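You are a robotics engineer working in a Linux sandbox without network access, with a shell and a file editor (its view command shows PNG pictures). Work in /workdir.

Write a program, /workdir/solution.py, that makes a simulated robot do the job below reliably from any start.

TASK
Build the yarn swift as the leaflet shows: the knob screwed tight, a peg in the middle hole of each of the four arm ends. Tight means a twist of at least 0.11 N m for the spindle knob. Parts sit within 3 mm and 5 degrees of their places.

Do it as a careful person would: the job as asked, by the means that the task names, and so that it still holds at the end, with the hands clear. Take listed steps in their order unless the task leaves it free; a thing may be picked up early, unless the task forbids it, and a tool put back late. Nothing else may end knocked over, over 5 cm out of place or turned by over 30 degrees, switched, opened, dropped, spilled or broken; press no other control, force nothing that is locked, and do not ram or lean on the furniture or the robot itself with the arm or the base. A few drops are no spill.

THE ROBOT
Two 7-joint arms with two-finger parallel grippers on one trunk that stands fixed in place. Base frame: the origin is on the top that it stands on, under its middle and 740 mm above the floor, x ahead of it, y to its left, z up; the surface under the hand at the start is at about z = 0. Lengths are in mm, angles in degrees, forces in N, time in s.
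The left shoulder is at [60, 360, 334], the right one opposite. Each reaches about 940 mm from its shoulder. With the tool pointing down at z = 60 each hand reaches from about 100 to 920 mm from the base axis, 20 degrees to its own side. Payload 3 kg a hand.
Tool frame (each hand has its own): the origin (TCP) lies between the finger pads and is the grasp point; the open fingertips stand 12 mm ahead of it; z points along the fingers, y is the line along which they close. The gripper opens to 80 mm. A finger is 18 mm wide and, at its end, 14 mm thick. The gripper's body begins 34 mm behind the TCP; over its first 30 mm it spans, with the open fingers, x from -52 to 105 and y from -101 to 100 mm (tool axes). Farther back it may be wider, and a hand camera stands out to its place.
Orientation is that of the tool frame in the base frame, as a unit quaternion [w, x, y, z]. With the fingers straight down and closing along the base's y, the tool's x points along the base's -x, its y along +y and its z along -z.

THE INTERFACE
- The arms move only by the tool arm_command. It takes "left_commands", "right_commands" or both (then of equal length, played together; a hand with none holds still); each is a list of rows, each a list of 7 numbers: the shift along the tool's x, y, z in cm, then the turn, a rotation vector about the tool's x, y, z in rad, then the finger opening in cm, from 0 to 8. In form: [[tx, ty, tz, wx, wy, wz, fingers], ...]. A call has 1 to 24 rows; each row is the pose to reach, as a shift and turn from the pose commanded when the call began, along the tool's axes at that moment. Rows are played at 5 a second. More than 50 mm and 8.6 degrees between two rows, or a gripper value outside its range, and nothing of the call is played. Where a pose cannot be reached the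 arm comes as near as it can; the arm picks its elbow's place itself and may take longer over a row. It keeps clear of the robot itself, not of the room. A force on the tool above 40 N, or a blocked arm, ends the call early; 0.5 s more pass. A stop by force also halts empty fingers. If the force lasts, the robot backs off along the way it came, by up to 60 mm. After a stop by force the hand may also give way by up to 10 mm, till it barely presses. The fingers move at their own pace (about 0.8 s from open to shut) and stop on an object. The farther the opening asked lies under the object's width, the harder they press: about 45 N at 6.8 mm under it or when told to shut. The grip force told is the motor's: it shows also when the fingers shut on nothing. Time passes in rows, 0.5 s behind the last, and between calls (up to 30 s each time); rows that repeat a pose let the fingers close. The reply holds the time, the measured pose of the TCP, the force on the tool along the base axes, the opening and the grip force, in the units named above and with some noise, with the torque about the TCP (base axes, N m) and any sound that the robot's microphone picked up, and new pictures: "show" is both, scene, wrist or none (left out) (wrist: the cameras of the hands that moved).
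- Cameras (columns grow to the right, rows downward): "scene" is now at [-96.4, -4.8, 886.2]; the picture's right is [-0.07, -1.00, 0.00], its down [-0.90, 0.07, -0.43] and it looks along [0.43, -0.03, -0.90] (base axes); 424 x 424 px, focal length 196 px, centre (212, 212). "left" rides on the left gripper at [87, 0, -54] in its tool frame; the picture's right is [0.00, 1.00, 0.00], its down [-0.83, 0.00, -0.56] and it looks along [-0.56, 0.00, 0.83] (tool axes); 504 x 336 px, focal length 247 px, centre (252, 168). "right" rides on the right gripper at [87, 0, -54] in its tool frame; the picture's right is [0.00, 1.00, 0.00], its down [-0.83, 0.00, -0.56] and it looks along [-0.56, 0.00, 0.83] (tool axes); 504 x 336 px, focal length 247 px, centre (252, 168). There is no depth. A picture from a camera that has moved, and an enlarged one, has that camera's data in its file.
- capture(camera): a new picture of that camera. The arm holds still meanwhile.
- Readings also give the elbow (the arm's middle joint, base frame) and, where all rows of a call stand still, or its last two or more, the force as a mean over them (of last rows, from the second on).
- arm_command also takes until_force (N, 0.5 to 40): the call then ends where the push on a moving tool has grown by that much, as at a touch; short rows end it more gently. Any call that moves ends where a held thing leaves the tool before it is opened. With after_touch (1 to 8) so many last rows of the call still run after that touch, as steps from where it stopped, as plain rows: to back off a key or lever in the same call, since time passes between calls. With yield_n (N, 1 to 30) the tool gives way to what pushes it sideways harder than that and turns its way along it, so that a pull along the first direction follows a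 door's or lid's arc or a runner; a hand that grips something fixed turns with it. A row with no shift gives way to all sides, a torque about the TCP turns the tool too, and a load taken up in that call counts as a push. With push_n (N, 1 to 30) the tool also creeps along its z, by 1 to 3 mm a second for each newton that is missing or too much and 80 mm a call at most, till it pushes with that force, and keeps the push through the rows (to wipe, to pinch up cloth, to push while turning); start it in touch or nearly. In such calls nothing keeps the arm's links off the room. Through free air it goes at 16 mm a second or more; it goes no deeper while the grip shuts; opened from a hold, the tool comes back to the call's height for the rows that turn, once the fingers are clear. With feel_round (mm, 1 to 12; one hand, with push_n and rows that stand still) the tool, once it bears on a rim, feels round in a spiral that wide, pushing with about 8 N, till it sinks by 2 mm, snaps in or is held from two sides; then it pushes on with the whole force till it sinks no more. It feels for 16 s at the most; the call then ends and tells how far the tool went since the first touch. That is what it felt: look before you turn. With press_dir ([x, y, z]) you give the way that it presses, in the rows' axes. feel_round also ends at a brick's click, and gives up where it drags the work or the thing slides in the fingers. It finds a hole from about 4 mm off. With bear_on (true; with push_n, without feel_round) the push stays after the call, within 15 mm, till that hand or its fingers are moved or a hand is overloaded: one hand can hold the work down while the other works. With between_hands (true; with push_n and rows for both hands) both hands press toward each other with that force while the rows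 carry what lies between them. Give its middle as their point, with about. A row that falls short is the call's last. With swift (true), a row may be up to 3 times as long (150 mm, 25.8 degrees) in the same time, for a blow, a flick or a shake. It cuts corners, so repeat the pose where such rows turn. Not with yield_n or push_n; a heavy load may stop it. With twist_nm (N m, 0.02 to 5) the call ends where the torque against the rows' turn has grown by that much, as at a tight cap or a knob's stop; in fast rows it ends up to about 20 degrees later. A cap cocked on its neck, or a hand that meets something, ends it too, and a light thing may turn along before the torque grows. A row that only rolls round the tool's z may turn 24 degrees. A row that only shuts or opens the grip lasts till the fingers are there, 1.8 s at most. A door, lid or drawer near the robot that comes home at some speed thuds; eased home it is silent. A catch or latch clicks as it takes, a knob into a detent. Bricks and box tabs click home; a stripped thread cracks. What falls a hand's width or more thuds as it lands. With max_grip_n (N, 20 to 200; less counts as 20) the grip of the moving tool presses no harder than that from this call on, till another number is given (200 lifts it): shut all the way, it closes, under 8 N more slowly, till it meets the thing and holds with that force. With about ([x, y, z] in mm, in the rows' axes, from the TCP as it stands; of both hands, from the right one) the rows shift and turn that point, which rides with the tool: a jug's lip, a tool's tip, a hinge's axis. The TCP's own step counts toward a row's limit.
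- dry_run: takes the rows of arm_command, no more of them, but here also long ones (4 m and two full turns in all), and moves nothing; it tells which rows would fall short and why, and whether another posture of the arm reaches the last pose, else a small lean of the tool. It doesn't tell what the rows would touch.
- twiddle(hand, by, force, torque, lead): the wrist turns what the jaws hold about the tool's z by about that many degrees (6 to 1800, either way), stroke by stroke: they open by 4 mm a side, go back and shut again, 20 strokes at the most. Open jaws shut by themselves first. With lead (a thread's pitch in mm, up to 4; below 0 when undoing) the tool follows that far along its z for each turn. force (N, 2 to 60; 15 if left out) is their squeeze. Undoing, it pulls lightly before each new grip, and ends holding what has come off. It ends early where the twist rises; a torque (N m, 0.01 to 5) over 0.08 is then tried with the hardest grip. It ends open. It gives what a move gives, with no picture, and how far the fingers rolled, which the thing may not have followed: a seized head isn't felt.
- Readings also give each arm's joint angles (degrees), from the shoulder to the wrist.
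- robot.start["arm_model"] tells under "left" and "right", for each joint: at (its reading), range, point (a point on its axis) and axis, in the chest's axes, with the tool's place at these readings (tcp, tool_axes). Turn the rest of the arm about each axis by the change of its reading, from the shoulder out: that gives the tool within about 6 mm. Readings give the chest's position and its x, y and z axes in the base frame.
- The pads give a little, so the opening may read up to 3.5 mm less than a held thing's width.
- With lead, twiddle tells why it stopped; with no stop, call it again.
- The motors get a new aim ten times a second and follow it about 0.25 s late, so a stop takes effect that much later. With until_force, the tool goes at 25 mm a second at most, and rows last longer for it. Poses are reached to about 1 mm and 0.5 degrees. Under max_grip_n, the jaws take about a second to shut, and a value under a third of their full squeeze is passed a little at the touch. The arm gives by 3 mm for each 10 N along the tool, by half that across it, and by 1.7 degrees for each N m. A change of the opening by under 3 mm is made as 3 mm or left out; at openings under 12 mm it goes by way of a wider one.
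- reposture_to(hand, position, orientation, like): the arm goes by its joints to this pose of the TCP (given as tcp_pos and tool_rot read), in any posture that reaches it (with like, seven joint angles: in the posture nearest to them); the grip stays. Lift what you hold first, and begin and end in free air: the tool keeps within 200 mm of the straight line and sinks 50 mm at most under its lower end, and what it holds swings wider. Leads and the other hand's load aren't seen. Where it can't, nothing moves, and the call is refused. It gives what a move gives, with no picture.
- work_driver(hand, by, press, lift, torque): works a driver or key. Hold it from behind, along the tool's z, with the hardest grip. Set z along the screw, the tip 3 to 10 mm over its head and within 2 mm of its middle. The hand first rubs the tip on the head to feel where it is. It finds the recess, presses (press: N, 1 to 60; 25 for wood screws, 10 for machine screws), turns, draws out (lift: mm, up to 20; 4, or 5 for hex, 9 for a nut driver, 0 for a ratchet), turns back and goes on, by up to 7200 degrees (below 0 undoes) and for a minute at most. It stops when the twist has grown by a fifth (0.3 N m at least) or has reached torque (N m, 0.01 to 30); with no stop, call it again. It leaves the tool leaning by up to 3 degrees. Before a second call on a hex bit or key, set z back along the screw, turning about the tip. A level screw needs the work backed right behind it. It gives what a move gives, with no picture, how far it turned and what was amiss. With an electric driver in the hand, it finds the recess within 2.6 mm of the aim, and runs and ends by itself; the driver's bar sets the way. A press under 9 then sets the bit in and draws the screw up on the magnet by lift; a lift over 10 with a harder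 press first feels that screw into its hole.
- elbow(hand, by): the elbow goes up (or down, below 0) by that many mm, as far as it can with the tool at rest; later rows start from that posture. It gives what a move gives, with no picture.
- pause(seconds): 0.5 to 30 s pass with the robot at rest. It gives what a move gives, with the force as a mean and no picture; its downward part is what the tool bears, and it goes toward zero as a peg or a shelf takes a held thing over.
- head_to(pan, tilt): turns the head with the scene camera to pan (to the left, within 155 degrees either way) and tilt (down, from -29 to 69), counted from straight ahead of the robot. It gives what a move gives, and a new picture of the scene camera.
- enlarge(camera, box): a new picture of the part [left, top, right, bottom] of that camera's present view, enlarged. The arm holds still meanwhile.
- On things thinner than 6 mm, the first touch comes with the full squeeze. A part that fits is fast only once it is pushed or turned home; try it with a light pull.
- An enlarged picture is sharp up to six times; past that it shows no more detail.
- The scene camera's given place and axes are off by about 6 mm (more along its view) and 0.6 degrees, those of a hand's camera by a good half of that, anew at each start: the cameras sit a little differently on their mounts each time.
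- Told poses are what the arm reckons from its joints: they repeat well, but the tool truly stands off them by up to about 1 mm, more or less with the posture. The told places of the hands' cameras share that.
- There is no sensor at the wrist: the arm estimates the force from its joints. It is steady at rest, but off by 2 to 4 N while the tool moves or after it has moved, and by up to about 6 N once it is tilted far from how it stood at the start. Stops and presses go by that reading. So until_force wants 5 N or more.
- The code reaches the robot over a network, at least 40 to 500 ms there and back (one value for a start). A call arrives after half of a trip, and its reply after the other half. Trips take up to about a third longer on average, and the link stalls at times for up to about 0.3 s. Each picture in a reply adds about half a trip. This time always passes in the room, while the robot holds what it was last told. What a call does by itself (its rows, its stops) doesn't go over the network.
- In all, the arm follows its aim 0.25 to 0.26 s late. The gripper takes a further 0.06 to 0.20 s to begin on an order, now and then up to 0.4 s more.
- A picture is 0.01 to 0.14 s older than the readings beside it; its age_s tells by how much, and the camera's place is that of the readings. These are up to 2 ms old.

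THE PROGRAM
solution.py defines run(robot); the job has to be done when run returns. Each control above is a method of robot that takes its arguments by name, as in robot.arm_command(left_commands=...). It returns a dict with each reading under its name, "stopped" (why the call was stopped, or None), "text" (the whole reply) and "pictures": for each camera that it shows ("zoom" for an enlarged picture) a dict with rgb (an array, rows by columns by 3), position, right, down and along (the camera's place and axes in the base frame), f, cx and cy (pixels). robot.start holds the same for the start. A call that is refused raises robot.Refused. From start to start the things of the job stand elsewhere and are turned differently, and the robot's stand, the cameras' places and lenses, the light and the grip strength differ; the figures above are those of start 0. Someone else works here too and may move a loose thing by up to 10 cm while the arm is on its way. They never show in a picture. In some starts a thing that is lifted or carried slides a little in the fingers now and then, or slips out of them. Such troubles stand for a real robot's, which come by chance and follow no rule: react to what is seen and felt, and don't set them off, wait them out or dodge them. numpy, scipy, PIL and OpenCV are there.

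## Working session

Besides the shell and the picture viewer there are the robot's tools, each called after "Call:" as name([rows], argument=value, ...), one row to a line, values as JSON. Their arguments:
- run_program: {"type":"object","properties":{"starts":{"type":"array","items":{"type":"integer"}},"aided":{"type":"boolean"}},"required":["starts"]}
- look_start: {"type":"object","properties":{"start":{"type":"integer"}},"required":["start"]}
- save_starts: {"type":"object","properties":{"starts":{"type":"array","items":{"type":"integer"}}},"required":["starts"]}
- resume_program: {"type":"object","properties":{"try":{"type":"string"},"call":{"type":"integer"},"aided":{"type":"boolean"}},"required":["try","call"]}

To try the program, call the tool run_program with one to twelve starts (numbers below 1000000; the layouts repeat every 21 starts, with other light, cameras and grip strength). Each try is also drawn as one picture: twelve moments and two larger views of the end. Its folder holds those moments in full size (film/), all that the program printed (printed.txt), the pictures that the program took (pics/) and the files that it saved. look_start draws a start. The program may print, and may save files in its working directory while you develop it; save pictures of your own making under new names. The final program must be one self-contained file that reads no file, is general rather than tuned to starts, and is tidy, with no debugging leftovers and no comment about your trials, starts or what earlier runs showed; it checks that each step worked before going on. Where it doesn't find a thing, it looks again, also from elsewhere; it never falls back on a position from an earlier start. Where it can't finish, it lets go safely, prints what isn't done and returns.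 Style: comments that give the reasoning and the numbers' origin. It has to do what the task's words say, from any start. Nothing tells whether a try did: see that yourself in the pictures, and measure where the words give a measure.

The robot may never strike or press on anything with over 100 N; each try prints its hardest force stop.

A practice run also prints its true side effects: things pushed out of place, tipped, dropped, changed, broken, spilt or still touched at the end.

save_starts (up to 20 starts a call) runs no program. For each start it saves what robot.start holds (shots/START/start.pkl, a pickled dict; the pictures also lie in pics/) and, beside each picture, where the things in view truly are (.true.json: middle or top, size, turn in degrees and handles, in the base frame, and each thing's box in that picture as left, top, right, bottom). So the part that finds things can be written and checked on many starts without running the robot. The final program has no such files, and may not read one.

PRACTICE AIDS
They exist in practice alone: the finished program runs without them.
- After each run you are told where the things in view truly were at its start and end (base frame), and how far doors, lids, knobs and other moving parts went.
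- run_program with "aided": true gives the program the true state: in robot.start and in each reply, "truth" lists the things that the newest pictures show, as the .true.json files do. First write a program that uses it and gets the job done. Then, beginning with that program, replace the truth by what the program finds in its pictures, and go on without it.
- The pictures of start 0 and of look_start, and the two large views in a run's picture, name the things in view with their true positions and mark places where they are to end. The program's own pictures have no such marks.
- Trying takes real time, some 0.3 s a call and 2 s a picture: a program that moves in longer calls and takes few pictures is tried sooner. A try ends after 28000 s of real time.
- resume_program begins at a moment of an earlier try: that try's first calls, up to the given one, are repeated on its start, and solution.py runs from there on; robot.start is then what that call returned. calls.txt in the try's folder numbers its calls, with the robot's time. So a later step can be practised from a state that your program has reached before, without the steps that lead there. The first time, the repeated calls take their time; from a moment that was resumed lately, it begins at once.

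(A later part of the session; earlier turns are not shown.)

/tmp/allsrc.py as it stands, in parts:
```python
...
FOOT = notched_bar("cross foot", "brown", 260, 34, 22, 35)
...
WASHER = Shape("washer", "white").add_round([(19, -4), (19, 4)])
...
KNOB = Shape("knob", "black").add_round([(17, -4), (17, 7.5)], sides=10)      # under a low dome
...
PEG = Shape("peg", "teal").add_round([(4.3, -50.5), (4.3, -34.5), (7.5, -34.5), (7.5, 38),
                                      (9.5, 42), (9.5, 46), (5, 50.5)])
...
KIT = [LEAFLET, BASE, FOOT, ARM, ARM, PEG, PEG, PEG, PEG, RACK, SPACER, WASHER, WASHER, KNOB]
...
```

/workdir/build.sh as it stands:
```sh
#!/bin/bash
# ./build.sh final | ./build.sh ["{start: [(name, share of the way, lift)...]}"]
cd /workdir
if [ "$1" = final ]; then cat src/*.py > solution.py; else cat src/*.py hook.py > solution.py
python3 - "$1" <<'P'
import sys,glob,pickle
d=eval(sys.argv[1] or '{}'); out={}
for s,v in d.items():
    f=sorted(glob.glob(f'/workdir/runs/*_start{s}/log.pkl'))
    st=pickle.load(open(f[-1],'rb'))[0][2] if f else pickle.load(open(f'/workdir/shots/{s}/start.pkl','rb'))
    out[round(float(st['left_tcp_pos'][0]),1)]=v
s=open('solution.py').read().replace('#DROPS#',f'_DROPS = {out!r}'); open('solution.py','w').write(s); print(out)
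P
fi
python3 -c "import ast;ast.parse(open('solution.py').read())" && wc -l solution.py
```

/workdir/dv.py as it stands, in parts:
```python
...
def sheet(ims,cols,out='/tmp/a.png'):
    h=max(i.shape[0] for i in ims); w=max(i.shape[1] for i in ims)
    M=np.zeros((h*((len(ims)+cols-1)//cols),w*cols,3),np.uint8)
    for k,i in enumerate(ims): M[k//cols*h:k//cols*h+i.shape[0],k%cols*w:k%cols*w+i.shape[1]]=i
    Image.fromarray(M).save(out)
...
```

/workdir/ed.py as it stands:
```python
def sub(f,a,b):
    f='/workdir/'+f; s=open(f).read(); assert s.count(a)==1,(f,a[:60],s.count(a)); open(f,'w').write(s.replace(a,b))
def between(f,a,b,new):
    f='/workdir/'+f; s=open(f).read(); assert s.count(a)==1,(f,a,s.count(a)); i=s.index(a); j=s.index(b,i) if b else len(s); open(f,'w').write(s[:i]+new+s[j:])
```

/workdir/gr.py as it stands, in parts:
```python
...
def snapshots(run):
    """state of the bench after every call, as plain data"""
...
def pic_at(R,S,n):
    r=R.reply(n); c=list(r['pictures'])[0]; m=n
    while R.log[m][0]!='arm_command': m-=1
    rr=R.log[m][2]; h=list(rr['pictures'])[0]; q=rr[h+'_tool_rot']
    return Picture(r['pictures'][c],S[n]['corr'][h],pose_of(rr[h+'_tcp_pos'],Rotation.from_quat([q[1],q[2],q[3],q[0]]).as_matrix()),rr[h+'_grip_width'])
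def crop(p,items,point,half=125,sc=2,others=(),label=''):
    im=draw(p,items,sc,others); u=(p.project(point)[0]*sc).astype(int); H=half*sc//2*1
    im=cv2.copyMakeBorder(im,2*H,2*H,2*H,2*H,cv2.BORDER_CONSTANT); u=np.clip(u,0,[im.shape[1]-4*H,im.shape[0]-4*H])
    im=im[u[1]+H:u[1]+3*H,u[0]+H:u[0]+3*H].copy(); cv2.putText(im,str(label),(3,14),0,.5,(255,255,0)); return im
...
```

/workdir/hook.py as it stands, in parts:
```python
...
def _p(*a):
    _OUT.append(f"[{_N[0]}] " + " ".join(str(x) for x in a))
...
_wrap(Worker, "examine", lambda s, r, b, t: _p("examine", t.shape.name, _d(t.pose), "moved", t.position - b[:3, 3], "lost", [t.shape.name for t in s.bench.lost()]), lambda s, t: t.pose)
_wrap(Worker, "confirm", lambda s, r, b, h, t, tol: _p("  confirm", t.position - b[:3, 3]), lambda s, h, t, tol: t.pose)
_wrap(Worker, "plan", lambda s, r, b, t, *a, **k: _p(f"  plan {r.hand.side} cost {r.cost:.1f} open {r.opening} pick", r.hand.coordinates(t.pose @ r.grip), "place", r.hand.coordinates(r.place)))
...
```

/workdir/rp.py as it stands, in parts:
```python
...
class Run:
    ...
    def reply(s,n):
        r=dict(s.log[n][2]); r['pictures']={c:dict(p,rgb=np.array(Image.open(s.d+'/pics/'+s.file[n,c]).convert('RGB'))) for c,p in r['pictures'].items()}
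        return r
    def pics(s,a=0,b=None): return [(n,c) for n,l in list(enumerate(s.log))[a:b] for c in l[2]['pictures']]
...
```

```bash
cd /workdir; python3 - <<'E'
from ed import *
sub('hook.py','''lambda s, r, b, h, t, tol: _p("  confirm", t.position - b[:3, 3]), lambda s, h, t, tol: t.pose)''','''lambda s, r, b, h, t: _p("  confirm", r[:3, 3] - t.position))''')
E
./build.sh "{0:[('spacer',0.2,-50),('peg',0.4,30)],2:[('arm',0.5,0),('knob',0.4,45)],4:[('cross foot',0.6,0),('peg',),('peg',0.7,25)],5:[('washer',),('washer',0.7,0),('arm',),('arm',0.6,0),('peg',0.3,20)]}"; tail -32 solution.py | head -22
```

```text
{522.9: [('spacer', 0.2, -50), ('peg', 0.4, 30)], 493.7: [('arm', 0.5, 0), ('knob', 0.4, 45)], 509.4: [('cross foot', 0.6, 0), ('peg',), ('peg', 0.7, 25)], 467.7: [('washer',), ('washer', 0.7, 0), ('arm',), ('arm', 0.6, 0), ('peg', 0.3, 20)]}
2166 solution.py
_wrap(Builder, "seek", lambda s, r, b, pics, seat, part: _p("  seek", seat.shape.name, None if r is None else (r[:3, 3] - seat.position, _d(r))))
_wrap(Builder, "swing", lambda s, r, b, bar, a: _p(f"  swung {bar.shape.name} {a:.1f}"))
def _hf(s, r, b, h, zero):
    _p(f"  holds {r} at {s.screwed:.0f}", [round(l[2][h.side + "_torque"][2] - float(zero), 2) for l in _LOG[b + 1:] if len(l[1].get(h.side + "_commands", [])) == 2])
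_wrap(Builder, "holds_fast", _hf, lambda s, *a: _N[0])
_wrap(Builder, "bring_home", lambda s, r, b: _p("home", _d(b), "->", _d(s.bench.base.pose), "of", _d(s.home)), lambda s: s.bench.base.pose)
_DROPS = {}
_DROPS = {522.9: [('spacer', 0.2, -50), ('peg', 0.4, 30)], 493.7: [('arm', 0.5, 0), ('knob', 0.4, 45)], 509.4: [('cross foot', 0.6, 0), ('peg',), ('peg', 0.7, 25)], 467.7: [('washer',), ('washer', 0.7, 0), ('arm',), ('arm', 0.6, 0), ('peg', 0.3, 20)]}
_aim = Builder.take_aim
def _drop(s, hand, seat, plan):
    todo = _DROPS.get(round(s.robot.start["left_tcp_pos"][0], 1), [])
    for item in todo:
        if item[0] == seat.shape.name:
            todo.remove(item)
            if len(item) == 1: break
            goal = shifted(hand.aim, (plan.place[:3, 3] - hand.aim[:3, 3]) * [item[1], item[1], 0] + 130 * Z)
            goal = goal @ pose_of(rotation=turn(Y, item[2]))
            s.travel(hand, shifted(goal, Z * max(0, s.room(hand.held).lift(carry(goal, hand.points()), 10))))
            thing = hand.held
            hand.open(plan.opening + 10); thing.forget()
            raise Trouble(f"forced drop of the {thing.shape.name}")
    return _aim(s, hand, seat, plan)
```

Call:
run_program(starts=[0,2,4,5])

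```text
start 0: the program ran to its end; ended at 1208 s after 802 calls; force stops 0; side effects: none; picture: runs/031_start0/film.png
truly, at the start (base frame, mm): cross foot middle [410.0, -315.0, 22.0], turned 90.0 degrees; swift spacer middle [515.0, -230.0, 31.0], turned 90.0 degrees; swift arm middle [620.0, -256.0, 20.0], turned 90.0 degrees; nylon washer middle [515.0, -310.0, 15.0], turned 90.0 degrees; swift arm middle [620.0, 216.0, 20.0], turned 90.0 degrees; nylon washer middle [407.0, -56.0, 15.0], turned -30.0 degrees; yarn peg middle [415.0, 170.0, 66.0], turned 90.0 degrees; yarn peg middle [415.0, 228.0, 66.0], turned 90.0 degrees; yarn peg middle [415.0, 286.0, 66.0], turned 90.0 degrees; yarn peg middle [415.0, 344.0, 66.0], turned 90.0 degrees; spindle knob middle [515.0, 280.0, 22.0], turned 90.0 degrees; swift foot with spindle middle [515.0, -20.0, 67.0], turned 90.0 degrees; grey project board middle [515.0, -20.0, 16.0], turned 90.0 degrees; yarn swift leaflet middle [208.0, -31.0, 133.0], turned 80.0 degrees
truly, at the end (base frame, mm): cross foot middle [515.0, -20.0, 22.0], turned -180.0 degrees; swift arm middle [515.0, -20.0, 90.0], turned 148.0 degrees; swift arm middle [515.0, -20.0, 90.0], turned 59.0 degrees; yarn peg middle [453.0, 221.0, 20.0], turned 21.0 degrees; yarn peg middle [646.0, -103.0, 133.0], turned 60.0 degrees; yarn peg middle [415.0, 286.0, 66.0], turned 90.0 degrees; yarn peg middle [415.0, 344.0, 66.0], turned 90.0 degrees; spindle knob middle [515.0, -20.0, 119.0], turned 54.0 degrees; orange t-shirt middle [338.0, 569.0, 31.0], its own corners (two of the hem, then the upper outer ends) [[327.0, 601.0, 9.0], [320.0, 575.0, 1.0], [252.0, 511.0, 1.0], [438.0, 597.0, 2.0]], the middle of its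 top edge [355.0, 526.0, 2.0], 22% lying open
[157] Once more: forced drop of the spacer.
[600] The knob holds against 0.40 N m.
[641] Once more: forced drop of the peg.
[699] Once more: the peg is not where it was.
[720] Once more: there is no way to take the peg as it lies.
[735] Once more: there is no way to put the peg aside.
[743] Once more: the peg is not where it was.
[759] Once more: there is no way to put the peg aside.
[775] Once more: there is no way to put the peg aside.
[783] Once more: the peg is not where it was.
[799] Once more: there is no way to put the peg aside.
[799] Stopped: a step has failed eight times.
[802] Not done: an arm end has no peg; an arm end has no peg; an arm end has no peg.
calls 802 cpu 104

start 2: the program ran to its end; ended at 782 s after 534 calls; force stops 0; side effects: none; picture: runs/031_start2/film.png
truly, at the start (base frame, mm): cross foot middle [410.0, -315.0, 22.0], turned 90.0 degrees; swift spacer middle [515.0, -230.0, 31.0], turned 90.0 degrees; swift arm middle [601.0, -375.0, 20.0], turned 83.0 degrees; nylon washer middle [515.0, -310.0, 15.0], turned 90.0 degrees; swift arm middle [620.0, 216.0, 20.0], turned 90.0 degrees; nylon washer middle [294.0, 239.0, 4.0], turned -50.0 degrees; yarn peg middle [415.0, 170.0, 66.0], turned 90.0 degrees; yarn peg middle [415.0, 228.0, 66.0], turned 90.0 degrees; yarn peg middle [415.0, 286.0, 66.0], turned 90.0 degrees; yarn peg middle [415.0, 344.0, 66.0], turned 90.0 degrees; spindle knob middle [474.0, 273.0, 22.0], turned 5.0 degrees; swift foot with spindle middle [515.0, -20.0, 67.0], turned 90.0 degrees; grey project board middle [515.0, -20.0, 16.0], turned 90.0 degrees
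truly, at the end (base frame, mm): cross foot middle [516.0, -19.0, 22.0], turned -180.0 degrees; swift arm middle [515.0, -20.0, 90.0], turned 153.0 degrees; swift arm middle [515.0, -20.0, 90.0], turned 64.0 degrees; nylon washer middle [516.0, -19.0, 103.0], turned -92.0 degrees; yarn peg middle [415.0, 170.0, 66.0], turned 90.0 degrees; yarn peg middle [415.0, 228.0, 66.0], turned 90.0 degrees; yarn peg middle [415.0, 286.0, 66.0], turned 90.0 degrees; yarn peg middle [415.0, 344.0, 66.0], turned 90.0 degrees; spindle knob middle [453.0, 175.0, 27.0], turned 111.0 degrees; orange t-shirt middle [338.0, 569.0, 31.0], its own corners (two of the hem, then the upper outer ends) [[327.0, 601.0, 9.0], [320.0, 575.0, 1.0], [252.0, 511.0, 1.0], [438.0, 597.0, 2.0]], the middle of its top edge [355.0, 526.0, 2.0], 22% lying open
[234] Once more: forced drop of the arm.
[351] Once more: there is no way to put the peg aside.
[411] Once more: forced drop of the knob.
[429] Once more: the knob is not where it was.
[447] Once more: the knob is not where it was.
[465] Once more: the knob is not where it was.
[483] Once more: the knob is not where it was.
[510] Once more: there is no way to take the knob as it lies.
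[519] Once more: the knob is not where it was.
[532] Once more: there is no way to put the peg aside.
[532] Stopped: a step has failed eight times.
[534] Not done: the knob is not on the spindle; the knob is not tight; an arm end has no peg; an arm end has no peg; an arm end has no peg; an arm end has no peg.
calls 534 cpu 90

start 4: the program ran to its end; ended at 477 s after 265 calls; force stops 0; side effects: none; picture: runs/031_start4/film.png
truly, at the start (base frame, mm): cross foot middle [410.0, -315.0, 22.0], turned 90.0 degrees; swift spacer middle [515.0, -230.0, 31.0], turned 90.0 degrees; swift arm middle [627.0, -354.0, 20.0], turned 76.0 degrees; nylon washer middle [515.0, -310.0, 15.0], turned 90.0 degrees; swift arm middle [620.0, 216.0, 20.0], turned 90.0 degrees; nylon washer middle [324.0, 155.0, 4.0], turned 0.0 degrees; yarn peg middle [415.0, 170.0, 66.0], turned 90.0 degrees; yarn peg middle [415.0, 228.0, 66.0], turned 90.0 degrees; yarn peg middle [415.0, 286.0, 66.0], turned 90.0 degrees; yarn peg middle [415.0, 344.0, 66.0], turned 90.0 degrees; spindle knob middle [515.0, 280.0, 22.0], turned 90.0 degrees; swift foot with spindle middle [515.0, -20.0, 67.0], turned 90.0 degrees; grey project board middle [515.0, -20.0, 16.0], turned 90.0 degrees
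truly, at the end (base frame, mm): cross foot middle [420.0, -230.0, 22.0], turned -90.0 degrees; swift spacer middle [535.0, -227.0, 31.0], turned 75.0 degrees; swift arm middle [627.0, -354.0, 20.0], turned 76.0 degrees; nylon washer middle [515.0, -310.0, 15.0], turned 90.0 degrees; swift arm middle [620.0, 216.0, 20.0], turned 90.0 degrees; nylon washer middle [324.0, 155.0, 4.0], turned 0.0 degrees; yarn peg middle [415.0, 170.0, 66.0], turned 90.0 degrees; yarn peg middle [415.0, 228.0, 66.0], turned 90.0 degrees; yarn peg middle [415.0, 286.0, 66.0], turned 90.0 degrees; yarn peg middle [415.0, 344.0, 66.0], turned 90.0 degrees; spindle knob middle [515.0, 280.0, 22.0], turned 90.0 degrees; orange t-shirt middle [339.0, 569.0, 31.0], its own corners (two of the hem, then the upper outer ends) [[327.0, 601.0, 9.0], [320.0, 575.0, 1.0], [252.0, 511.0, 1.0], [438.0, 596.0, 2.0]], the middle of its top edge [355.0, 525.0, 2.0], 22% lying open
[55] Once more: forced drop of the cross foot.
[92] Once more: there is no way to take the cross foot as it lies.
[122] Once more: there is no way to take the cross foot as it lies.
[141] Once more: the cross foot slipped out of the fingers.
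[180] Once more: there is no way to take the cross foot as it lies.
[207] Once more: there is no way to take the cross foot as it lies.
[233] Once more: there is no way to take the cross foot as it lies.
[262] Once more: there is no way to take the cross foot as it lies.
[262] Stopped: a step has failed eight times.
[265] Not done: the cross foot is not on the spindle; the spacer is not on the spindle; the washer is not on the spindle; the arm is not on the spindle; the arm is not on the spindle; the washer is not on the spindle; the knob is not on the spindle; the knob is not tight; an arm end has no peg; an arm end has no peg; an arm end has no peg; an arm end has no peg.
calls 265 cpu 64

start 5: the program ran to its end; ended at 1081 s after 588 calls; force stops 0; side effects: none; picture: runs/031_start5/film.png
truly, at the start (base frame, mm): cross foot middle [410.0, -315.0, 22.0], turned 90.0 degrees; swift spacer middle [515.0, -230.0, 31.0], turned 90.0 degrees; swift arm middle [645.0, -274.0, 20.0], turned 80.0 degrees; nylon washer middle [515.0, -310.0, 15.0], turned 90.0 degrees; swift arm middle [620.0, 216.0, 20.0], turned 90.0 degrees; nylon washer middle [319.0, -105.0, 4.0], turned -86.0 degrees; yarn peg middle [415.0, 170.0, 66.0], turned 90.0 degrees; yarn peg middle [415.0, 228.0, 66.0], turned 90.0 degrees; yarn peg middle [415.0, 286.0, 66.0], turned 90.0 degrees; yarn peg middle [415.0, 344.0, 66.0], turned 90.0 degrees; spindle knob middle [515.0, 280.0, 22.0], turned 90.0 degrees; swift foot with spindle middle [515.0, -20.0, 67.0], turned 90.0 degrees; grey project board middle [515.0, -20.0, 16.0], turned 90.0 degrees
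truly, at the end (base frame, mm): cross foot middle [516.0, -21.0, 22.0], turned 180.0 degrees; swift arm middle [516.0, -20.0, 90.0], turned 133.0 degrees; nylon washer middle [518.0, -106.0, 37.0], turned 90.0 degrees; swift arm middle [516.0, -20.0, 90.0], turned 45.0 degrees; yarn peg middle [415.0, 170.0, 66.0], turned 90.0 degrees; yarn peg middle [415.0, 228.0, 66.0], turned 90.0 degrees; yarn peg middle [415.0, 286.0, 66.0], turned 90.0 degrees; yarn peg middle [415.0, 344.0, 66.0], turned 90.0 degrees; spindle knob middle [514.0, 280.0, 22.0], turned 88.0 degrees; orange t-shirt middle [339.0, 569.0, 31.0], its own corners (two of the hem, then the upper outer ends) [[327.0, 601.0, 9.0], [320.0, 575.0, 1.0], [252.0, 511.0, 1.0], [438.0, 596.0, 2.0]], the middle of its top edge [355.0, 525.0, 2.0], 22% lying open
[300] Once more: forced drop of the arm.
[404] Once more: forced drop of the washer.
[434] Once more: the washer is not where it was.
[465] Once more: the washer is not where it was.
[496] Once more: the washer is not where it was.
[529] Once more: the washer is not where it was.
[563] Once more: there is no way to put the peg aside.
[574] Once more: there is no way to put the peg aside.
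[586] Once more: there is no way to put the peg aside.
[586] Stopped: a step has failed eight times.
[588] Not done: the washer is not on the spindle; the knob is not on the spindle; the knob is not tight; an arm end has no peg; an arm end has no peg; an arm end has no peg; an arm end has no peg.
calls 588 cpu 95
```

```bash
cd /workdir; (python3 gr.py 031_start0 031_start4 2>&1 | tail -3) & python3 gr.py 031_start2 031_start5 2>&1 | tail -3; wait
cat > tr.sh <<'E'
#!/bin/bash
# tr.sh RUN from to [exclude]
awk -F'[][]' -v a=$2 -v b=$3 '$2>=a && $2<=b' /workdir/runs/$1/trace.txt | grep -v "swift \[\|confirm\| aim \|${4:-zzzz}" | sed 's/\(grasped [0-9.]*\).*/\1/; s/\(caught \[[^]]*\]\).*/\1/' | tr -s ' ' | cut -c1-150
E
chmod +x tr.sh; ./tr.sh 031_start4 55 180; echo; ./tr.sh 031_start0 157 200;  echo; ./tr.sh 031_start0 641 760; echo; ./tr.sh 031_start2 234 352 grasped;  ./tr.sh 031_start2 483 540; echo; ./tr.sh 031_start5 496 575
```

```text
[55] Once more: forced drop of the cross foot.
[60] seek cross foot None
[66] survey lost: []
[70] examine cross foot [ 442.1 -121.7 22. ] yaw 97.5 tilt 0.0 moved [-1.8 1.1 3. ] lost []
[74] examine cross foot [ 442.3 -121.9 22. ] yaw 97.5 tilt 0.0 moved [ 0.2 -0.2 -0. ] lost []
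[75] plan right cost 7.6 open 46 pick [ 446.9 -156.6 33. -82.5 36. 0. ] place [ 420.1 -195. 33. 89.9 36. 0. ]
[82] grasped 33.8
[86] in hand [-0.9 -0.3 0.9] [-0.1 -0.1 0.1] s 0.73
[92] put down cross foot [ 420.3 -229.9 22.1] yaw -90.1 tilt 0.6
[92] Once more: there is no way to take the cross foot as it lies.
[97] examine cross foot [ 420.9 -231. 22. ] yaw -89.9 tilt 0.0 moved [ 0.6 -1.1 -0.1] lost []
[101] examine cross foot [ 421. -231. 22.] yaw -89.9 tilt 0.0 moved [ 0. -0. 0.] lost []
[102] plan right cost 1.5 open 46 pick [ 420.9 -196. 33. 90.1 36. -0. ] place [ 420. -195. 33. 89.9 36. 0. ]
[113] grasped 33.8
[117] in hand [ 0.4 -0.2 -0.3] [ 0.1 -0.1 0.1] s 0.81
[122] put down cross foot [ 420.3 -229.6 22.4] yaw -90.0 tilt 0.1
[122] Once more: there is no way to take the cross foot as it lies.
[127] examine cross foot [ 420.5 -230.1 22. ] yaw -90.1 tilt 0.0 moved [ 0.2 -0.5 -0.4] lost []
[131] examine cross foot [ 420.5 -230.1 22. ] yaw -90.1 tilt 0.0 moved [ 0. -0. 0.] lost []
[132] plan right cost 1.5 open 46 pick [ 420.6 -195.1 33. 89.9 36. -0. ] place [ 420. -195. 33. 90. 36. -0.]
[140] grasped 33.8
[141] Once more: the cross foot slipped out of the fingers.
[148] seek cross foot None
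[154] survey lost: []
[158] examine cross foot [ 421.4 -228.4 22. ] yaw 91.3 tilt 0.0 moved [ 0.7 0.3 -1.4] lost []
[162] examine cross foot [ 421.5 -228.4 22. ] yaw 91.3 tilt 0.0 moved [0.1 0. 0. ] lost []
[163] plan right cost 1.5 open 46 pick [ 420.7 -193.4 33. 91.3 36. -0. ] place [ 420. -195. 33. 90. 36. -0.]
[171] grasped 33.8
[175] in hand [-0.1 0.6 -0.7] [ 0.3 -0.1 -0.1] s 0.85
[180] put down cross foot [ 419.9 -230.4 22.3] yaw 90.1 tilt 0.3
[180] Once more: there is no way to take the cross foot as it lies.

[157] Once more: forced drop of the spacer.
[161] seek spacer None
[167] survey lost: []
[174] examine spacer [ 511.1 -190.4 27. ] yaw 118.8 tilt 90.0 moved [ 0.5 -1.3 3.1] lost []
[178] plan left cost 17.8 open 44 pick [ 493.7 -200. 27. -151.2 44. -0. ] place [ 516.1 -20.5 72.8 -149.5 -46. -0. ]
[188] grasped 31.0
[192] in hand [1. 0.6 0.4] [-0.6 1.1 0.5] s 1.00

[641] Once more: forced drop of the peg.
[645] seek peg None
[651] survey lost: []
[657] examine peg [415.1 227.9 65.5] yaw 0.6 tilt 0.0 moved [-0.2 -0.2 -0. ] lost []
[661] plan right cost 1.8 open 27 pick [415.1 227.9 92. 105.6 0. 0. ] place [ 626.8 -126.9 160. 61.5 0. -0. ]
[673] grasped 14.9
[677] in hand [ 1.4 0.2 -0. ] [ 0.1 -2.1 0. ] s 0.94
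[686] inserted entry 16 end 0.0 at -0.4 off [ 0.4 -0.1] caught []
[690] sits peg True [ 0.2 -0.3 0. ] tilt 0.6 q 0.90
[699] Once more: the peg is not where it was.
[707] examine peg [453.7 220.4 19.5] yaw 15.2 tilt 90.0 moved [ 0.1 -0.4 0.1] lost []
[717] swung arm 12.9
[720] Once more: there is no way to take the peg as it lies.
[727] examine peg [453.5 221.3 19.5] yaw 15.1 tilt 90.0 moved [-0.2 0.9 -0. ] lost []
[735] examine peg [415.3 285.6 65.5] yaw 0.9 tilt 0.0 moved [ 0.5 -0.2 -0. ] lost []
[735] Once more: there is no way to put the peg aside.
[743] Once more: the peg is not where it was.
[751] examine peg [453.8 220.4 19.5] yaw 15.1 tilt 90.0 moved [ 0.2 -0.2 -0.3] lost []
[759] examine peg [415.2 285.9 65.5] yaw 1.6 tilt 0.0 moved [ 0.4 0.1 -0. ] lost []
[759] Once more: there is no way to put the peg aside.

[234] Once more: forced drop of the arm.
[238] seek arm None
[244] survey lost: []
[248] examine arm [ 545. -202.3 32.5] yaw 83.3 tilt 3.5 moved [-7.2 1.4 11.1] lost []
[249] plan right cost 4.7 open 40 pick [ 548.7 -171.1 43.5 83.3 30.5 -0. ] place [492.9 3.7 99. 135. 34. -0. ]
[264] in hand [-0.1 -0.3 0.2] [-0.1 0.1 -0. ] s 0.98
[287] inserted entry 41 end 0.0 at 0.3 off [0.4 0.1] caught []
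[291] sits arm True [0.1 0.1 0.3] tilt 0.1 q 0.96
[297] examine arm [620. 216.7 20. ] yaw 90.0 tilt 180.0 moved [-1.9 -0.9 4.4] lost []
[298] plan left cost 5.9 open 40 pick [620. 161.7 28.7 -90. 26. -0. ] place [ 476.5 -57.6 98.7 -135.1 26. 0. ]
[310] in hand [0.2 0.4 0.1] [ 0.2 -0.3 -0. ] s 1.00
[334] inserted entry 41 end 0.0 at -0.3 off [0. 0.5] caught []
[339] sits arm True [-0.4 -0.4 0.2] tilt 0.0 q 0.98
[346] examine washer [293.3 239.1 3.3] yaw 0.8 tilt 8.6 moved [-1.5 -0.4 1. ] lost []
[351] examine peg [415. 228.4 65.5] yaw 0.0 tilt 0.0 moved [-0.6 -0.1 1.2] lost []
[351] Once more: there is no way to put the peg aside.
[483] Once more: the knob is not where it was.
[491] examine knob [449.7 174.2 27.2] yaw 115.4 tilt 90.0 moved [-0.5 -0.7 -0.1] lost []
[507] swung arm 19.1
[510] Once more: there is no way to take the knob as it lies.
[519] Once more: the knob is not where it was.
[527] examine knob [449.7 174.2 27.2] yaw 115.7 tilt 90.0 moved [0.1 0.3 0.1] lost []
[532] examine peg [414.8 170.5 65.5] yaw 1.5 tilt 0.0 moved [ 0.1 0.1 -0. ] lost []
[532] Once more: there is no way to put the peg aside.
[532] Stopped: a step has failed eight times.
[534] Not done: the knob is not on the spindle; the knob is not tight; an arm end has no peg; an arm end has no peg; an arm end has no peg; an arm end

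[496] Once more: the washer is not where it was.
[500] seek washer None
[506] survey lost: ['washer']
[529] Once more: the washer is not where it was.
[533] seek washer None
[539] survey lost: ['washer']
[555] examine washer [ 246.5 -212.8 19.7] yaw -39.4 tilt 87.0 moved [-0.2 10. 16.5] lost []
[563] examine peg [415.3 170. 65.5] yaw -0.0 tilt 0.0 moved [-0.1 -2.5 0. ] lost []
[563] Once more: there is no way to put the peg aside.
[569] examine washer [251.7 -71.5 18.9] yaw 103.0 tilt 102.2 moved [-5.9 0.4 8.2] lost []
[574] examine peg [415.2 170. 65.5] yaw -0.0 tilt 0.0 moved [-0.1 -0. -0. ] lost []
[574] Once more: there is no way to put the peg aside.
```

```bash
cd /workdir; cat > t42.py <<'E'
from gr import *
ims=[]
for run,ns,shape,pt in (('031_start4',(70,),FOOT,(442,-121,22)),('031_start0',(699,707),PEG,(453,221,20)),('031_start2',(429,491),KNOB,(453,175,27)),('031_start5',(434,555),WASHER,None)):
    R=Run(run); S=snapshots(run)
    for n in ns:
        p=pic_at(R,S,n); m=n if n in (70,707,491,555) else n-1
        its=[(shape,t[0]) for t,k in zip(S[m]['things'],KIT) if k is shape and not t[2]]
        ims.append(crop(p,its,np.array(pt,float) if pt else its[0][1][:3,3],190,2,label=f'{run[4:]} {n}'))
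R=Run('031_start5'); n=[n for n,c in R.pics(404) if c=='zoom'][1]; ims.append(R.reply(n)['pictures']['zoom']['rgb'][20:400,20:400])
sheet(ims,4)
E
python3 t42.py
```

```text
(no output)
```

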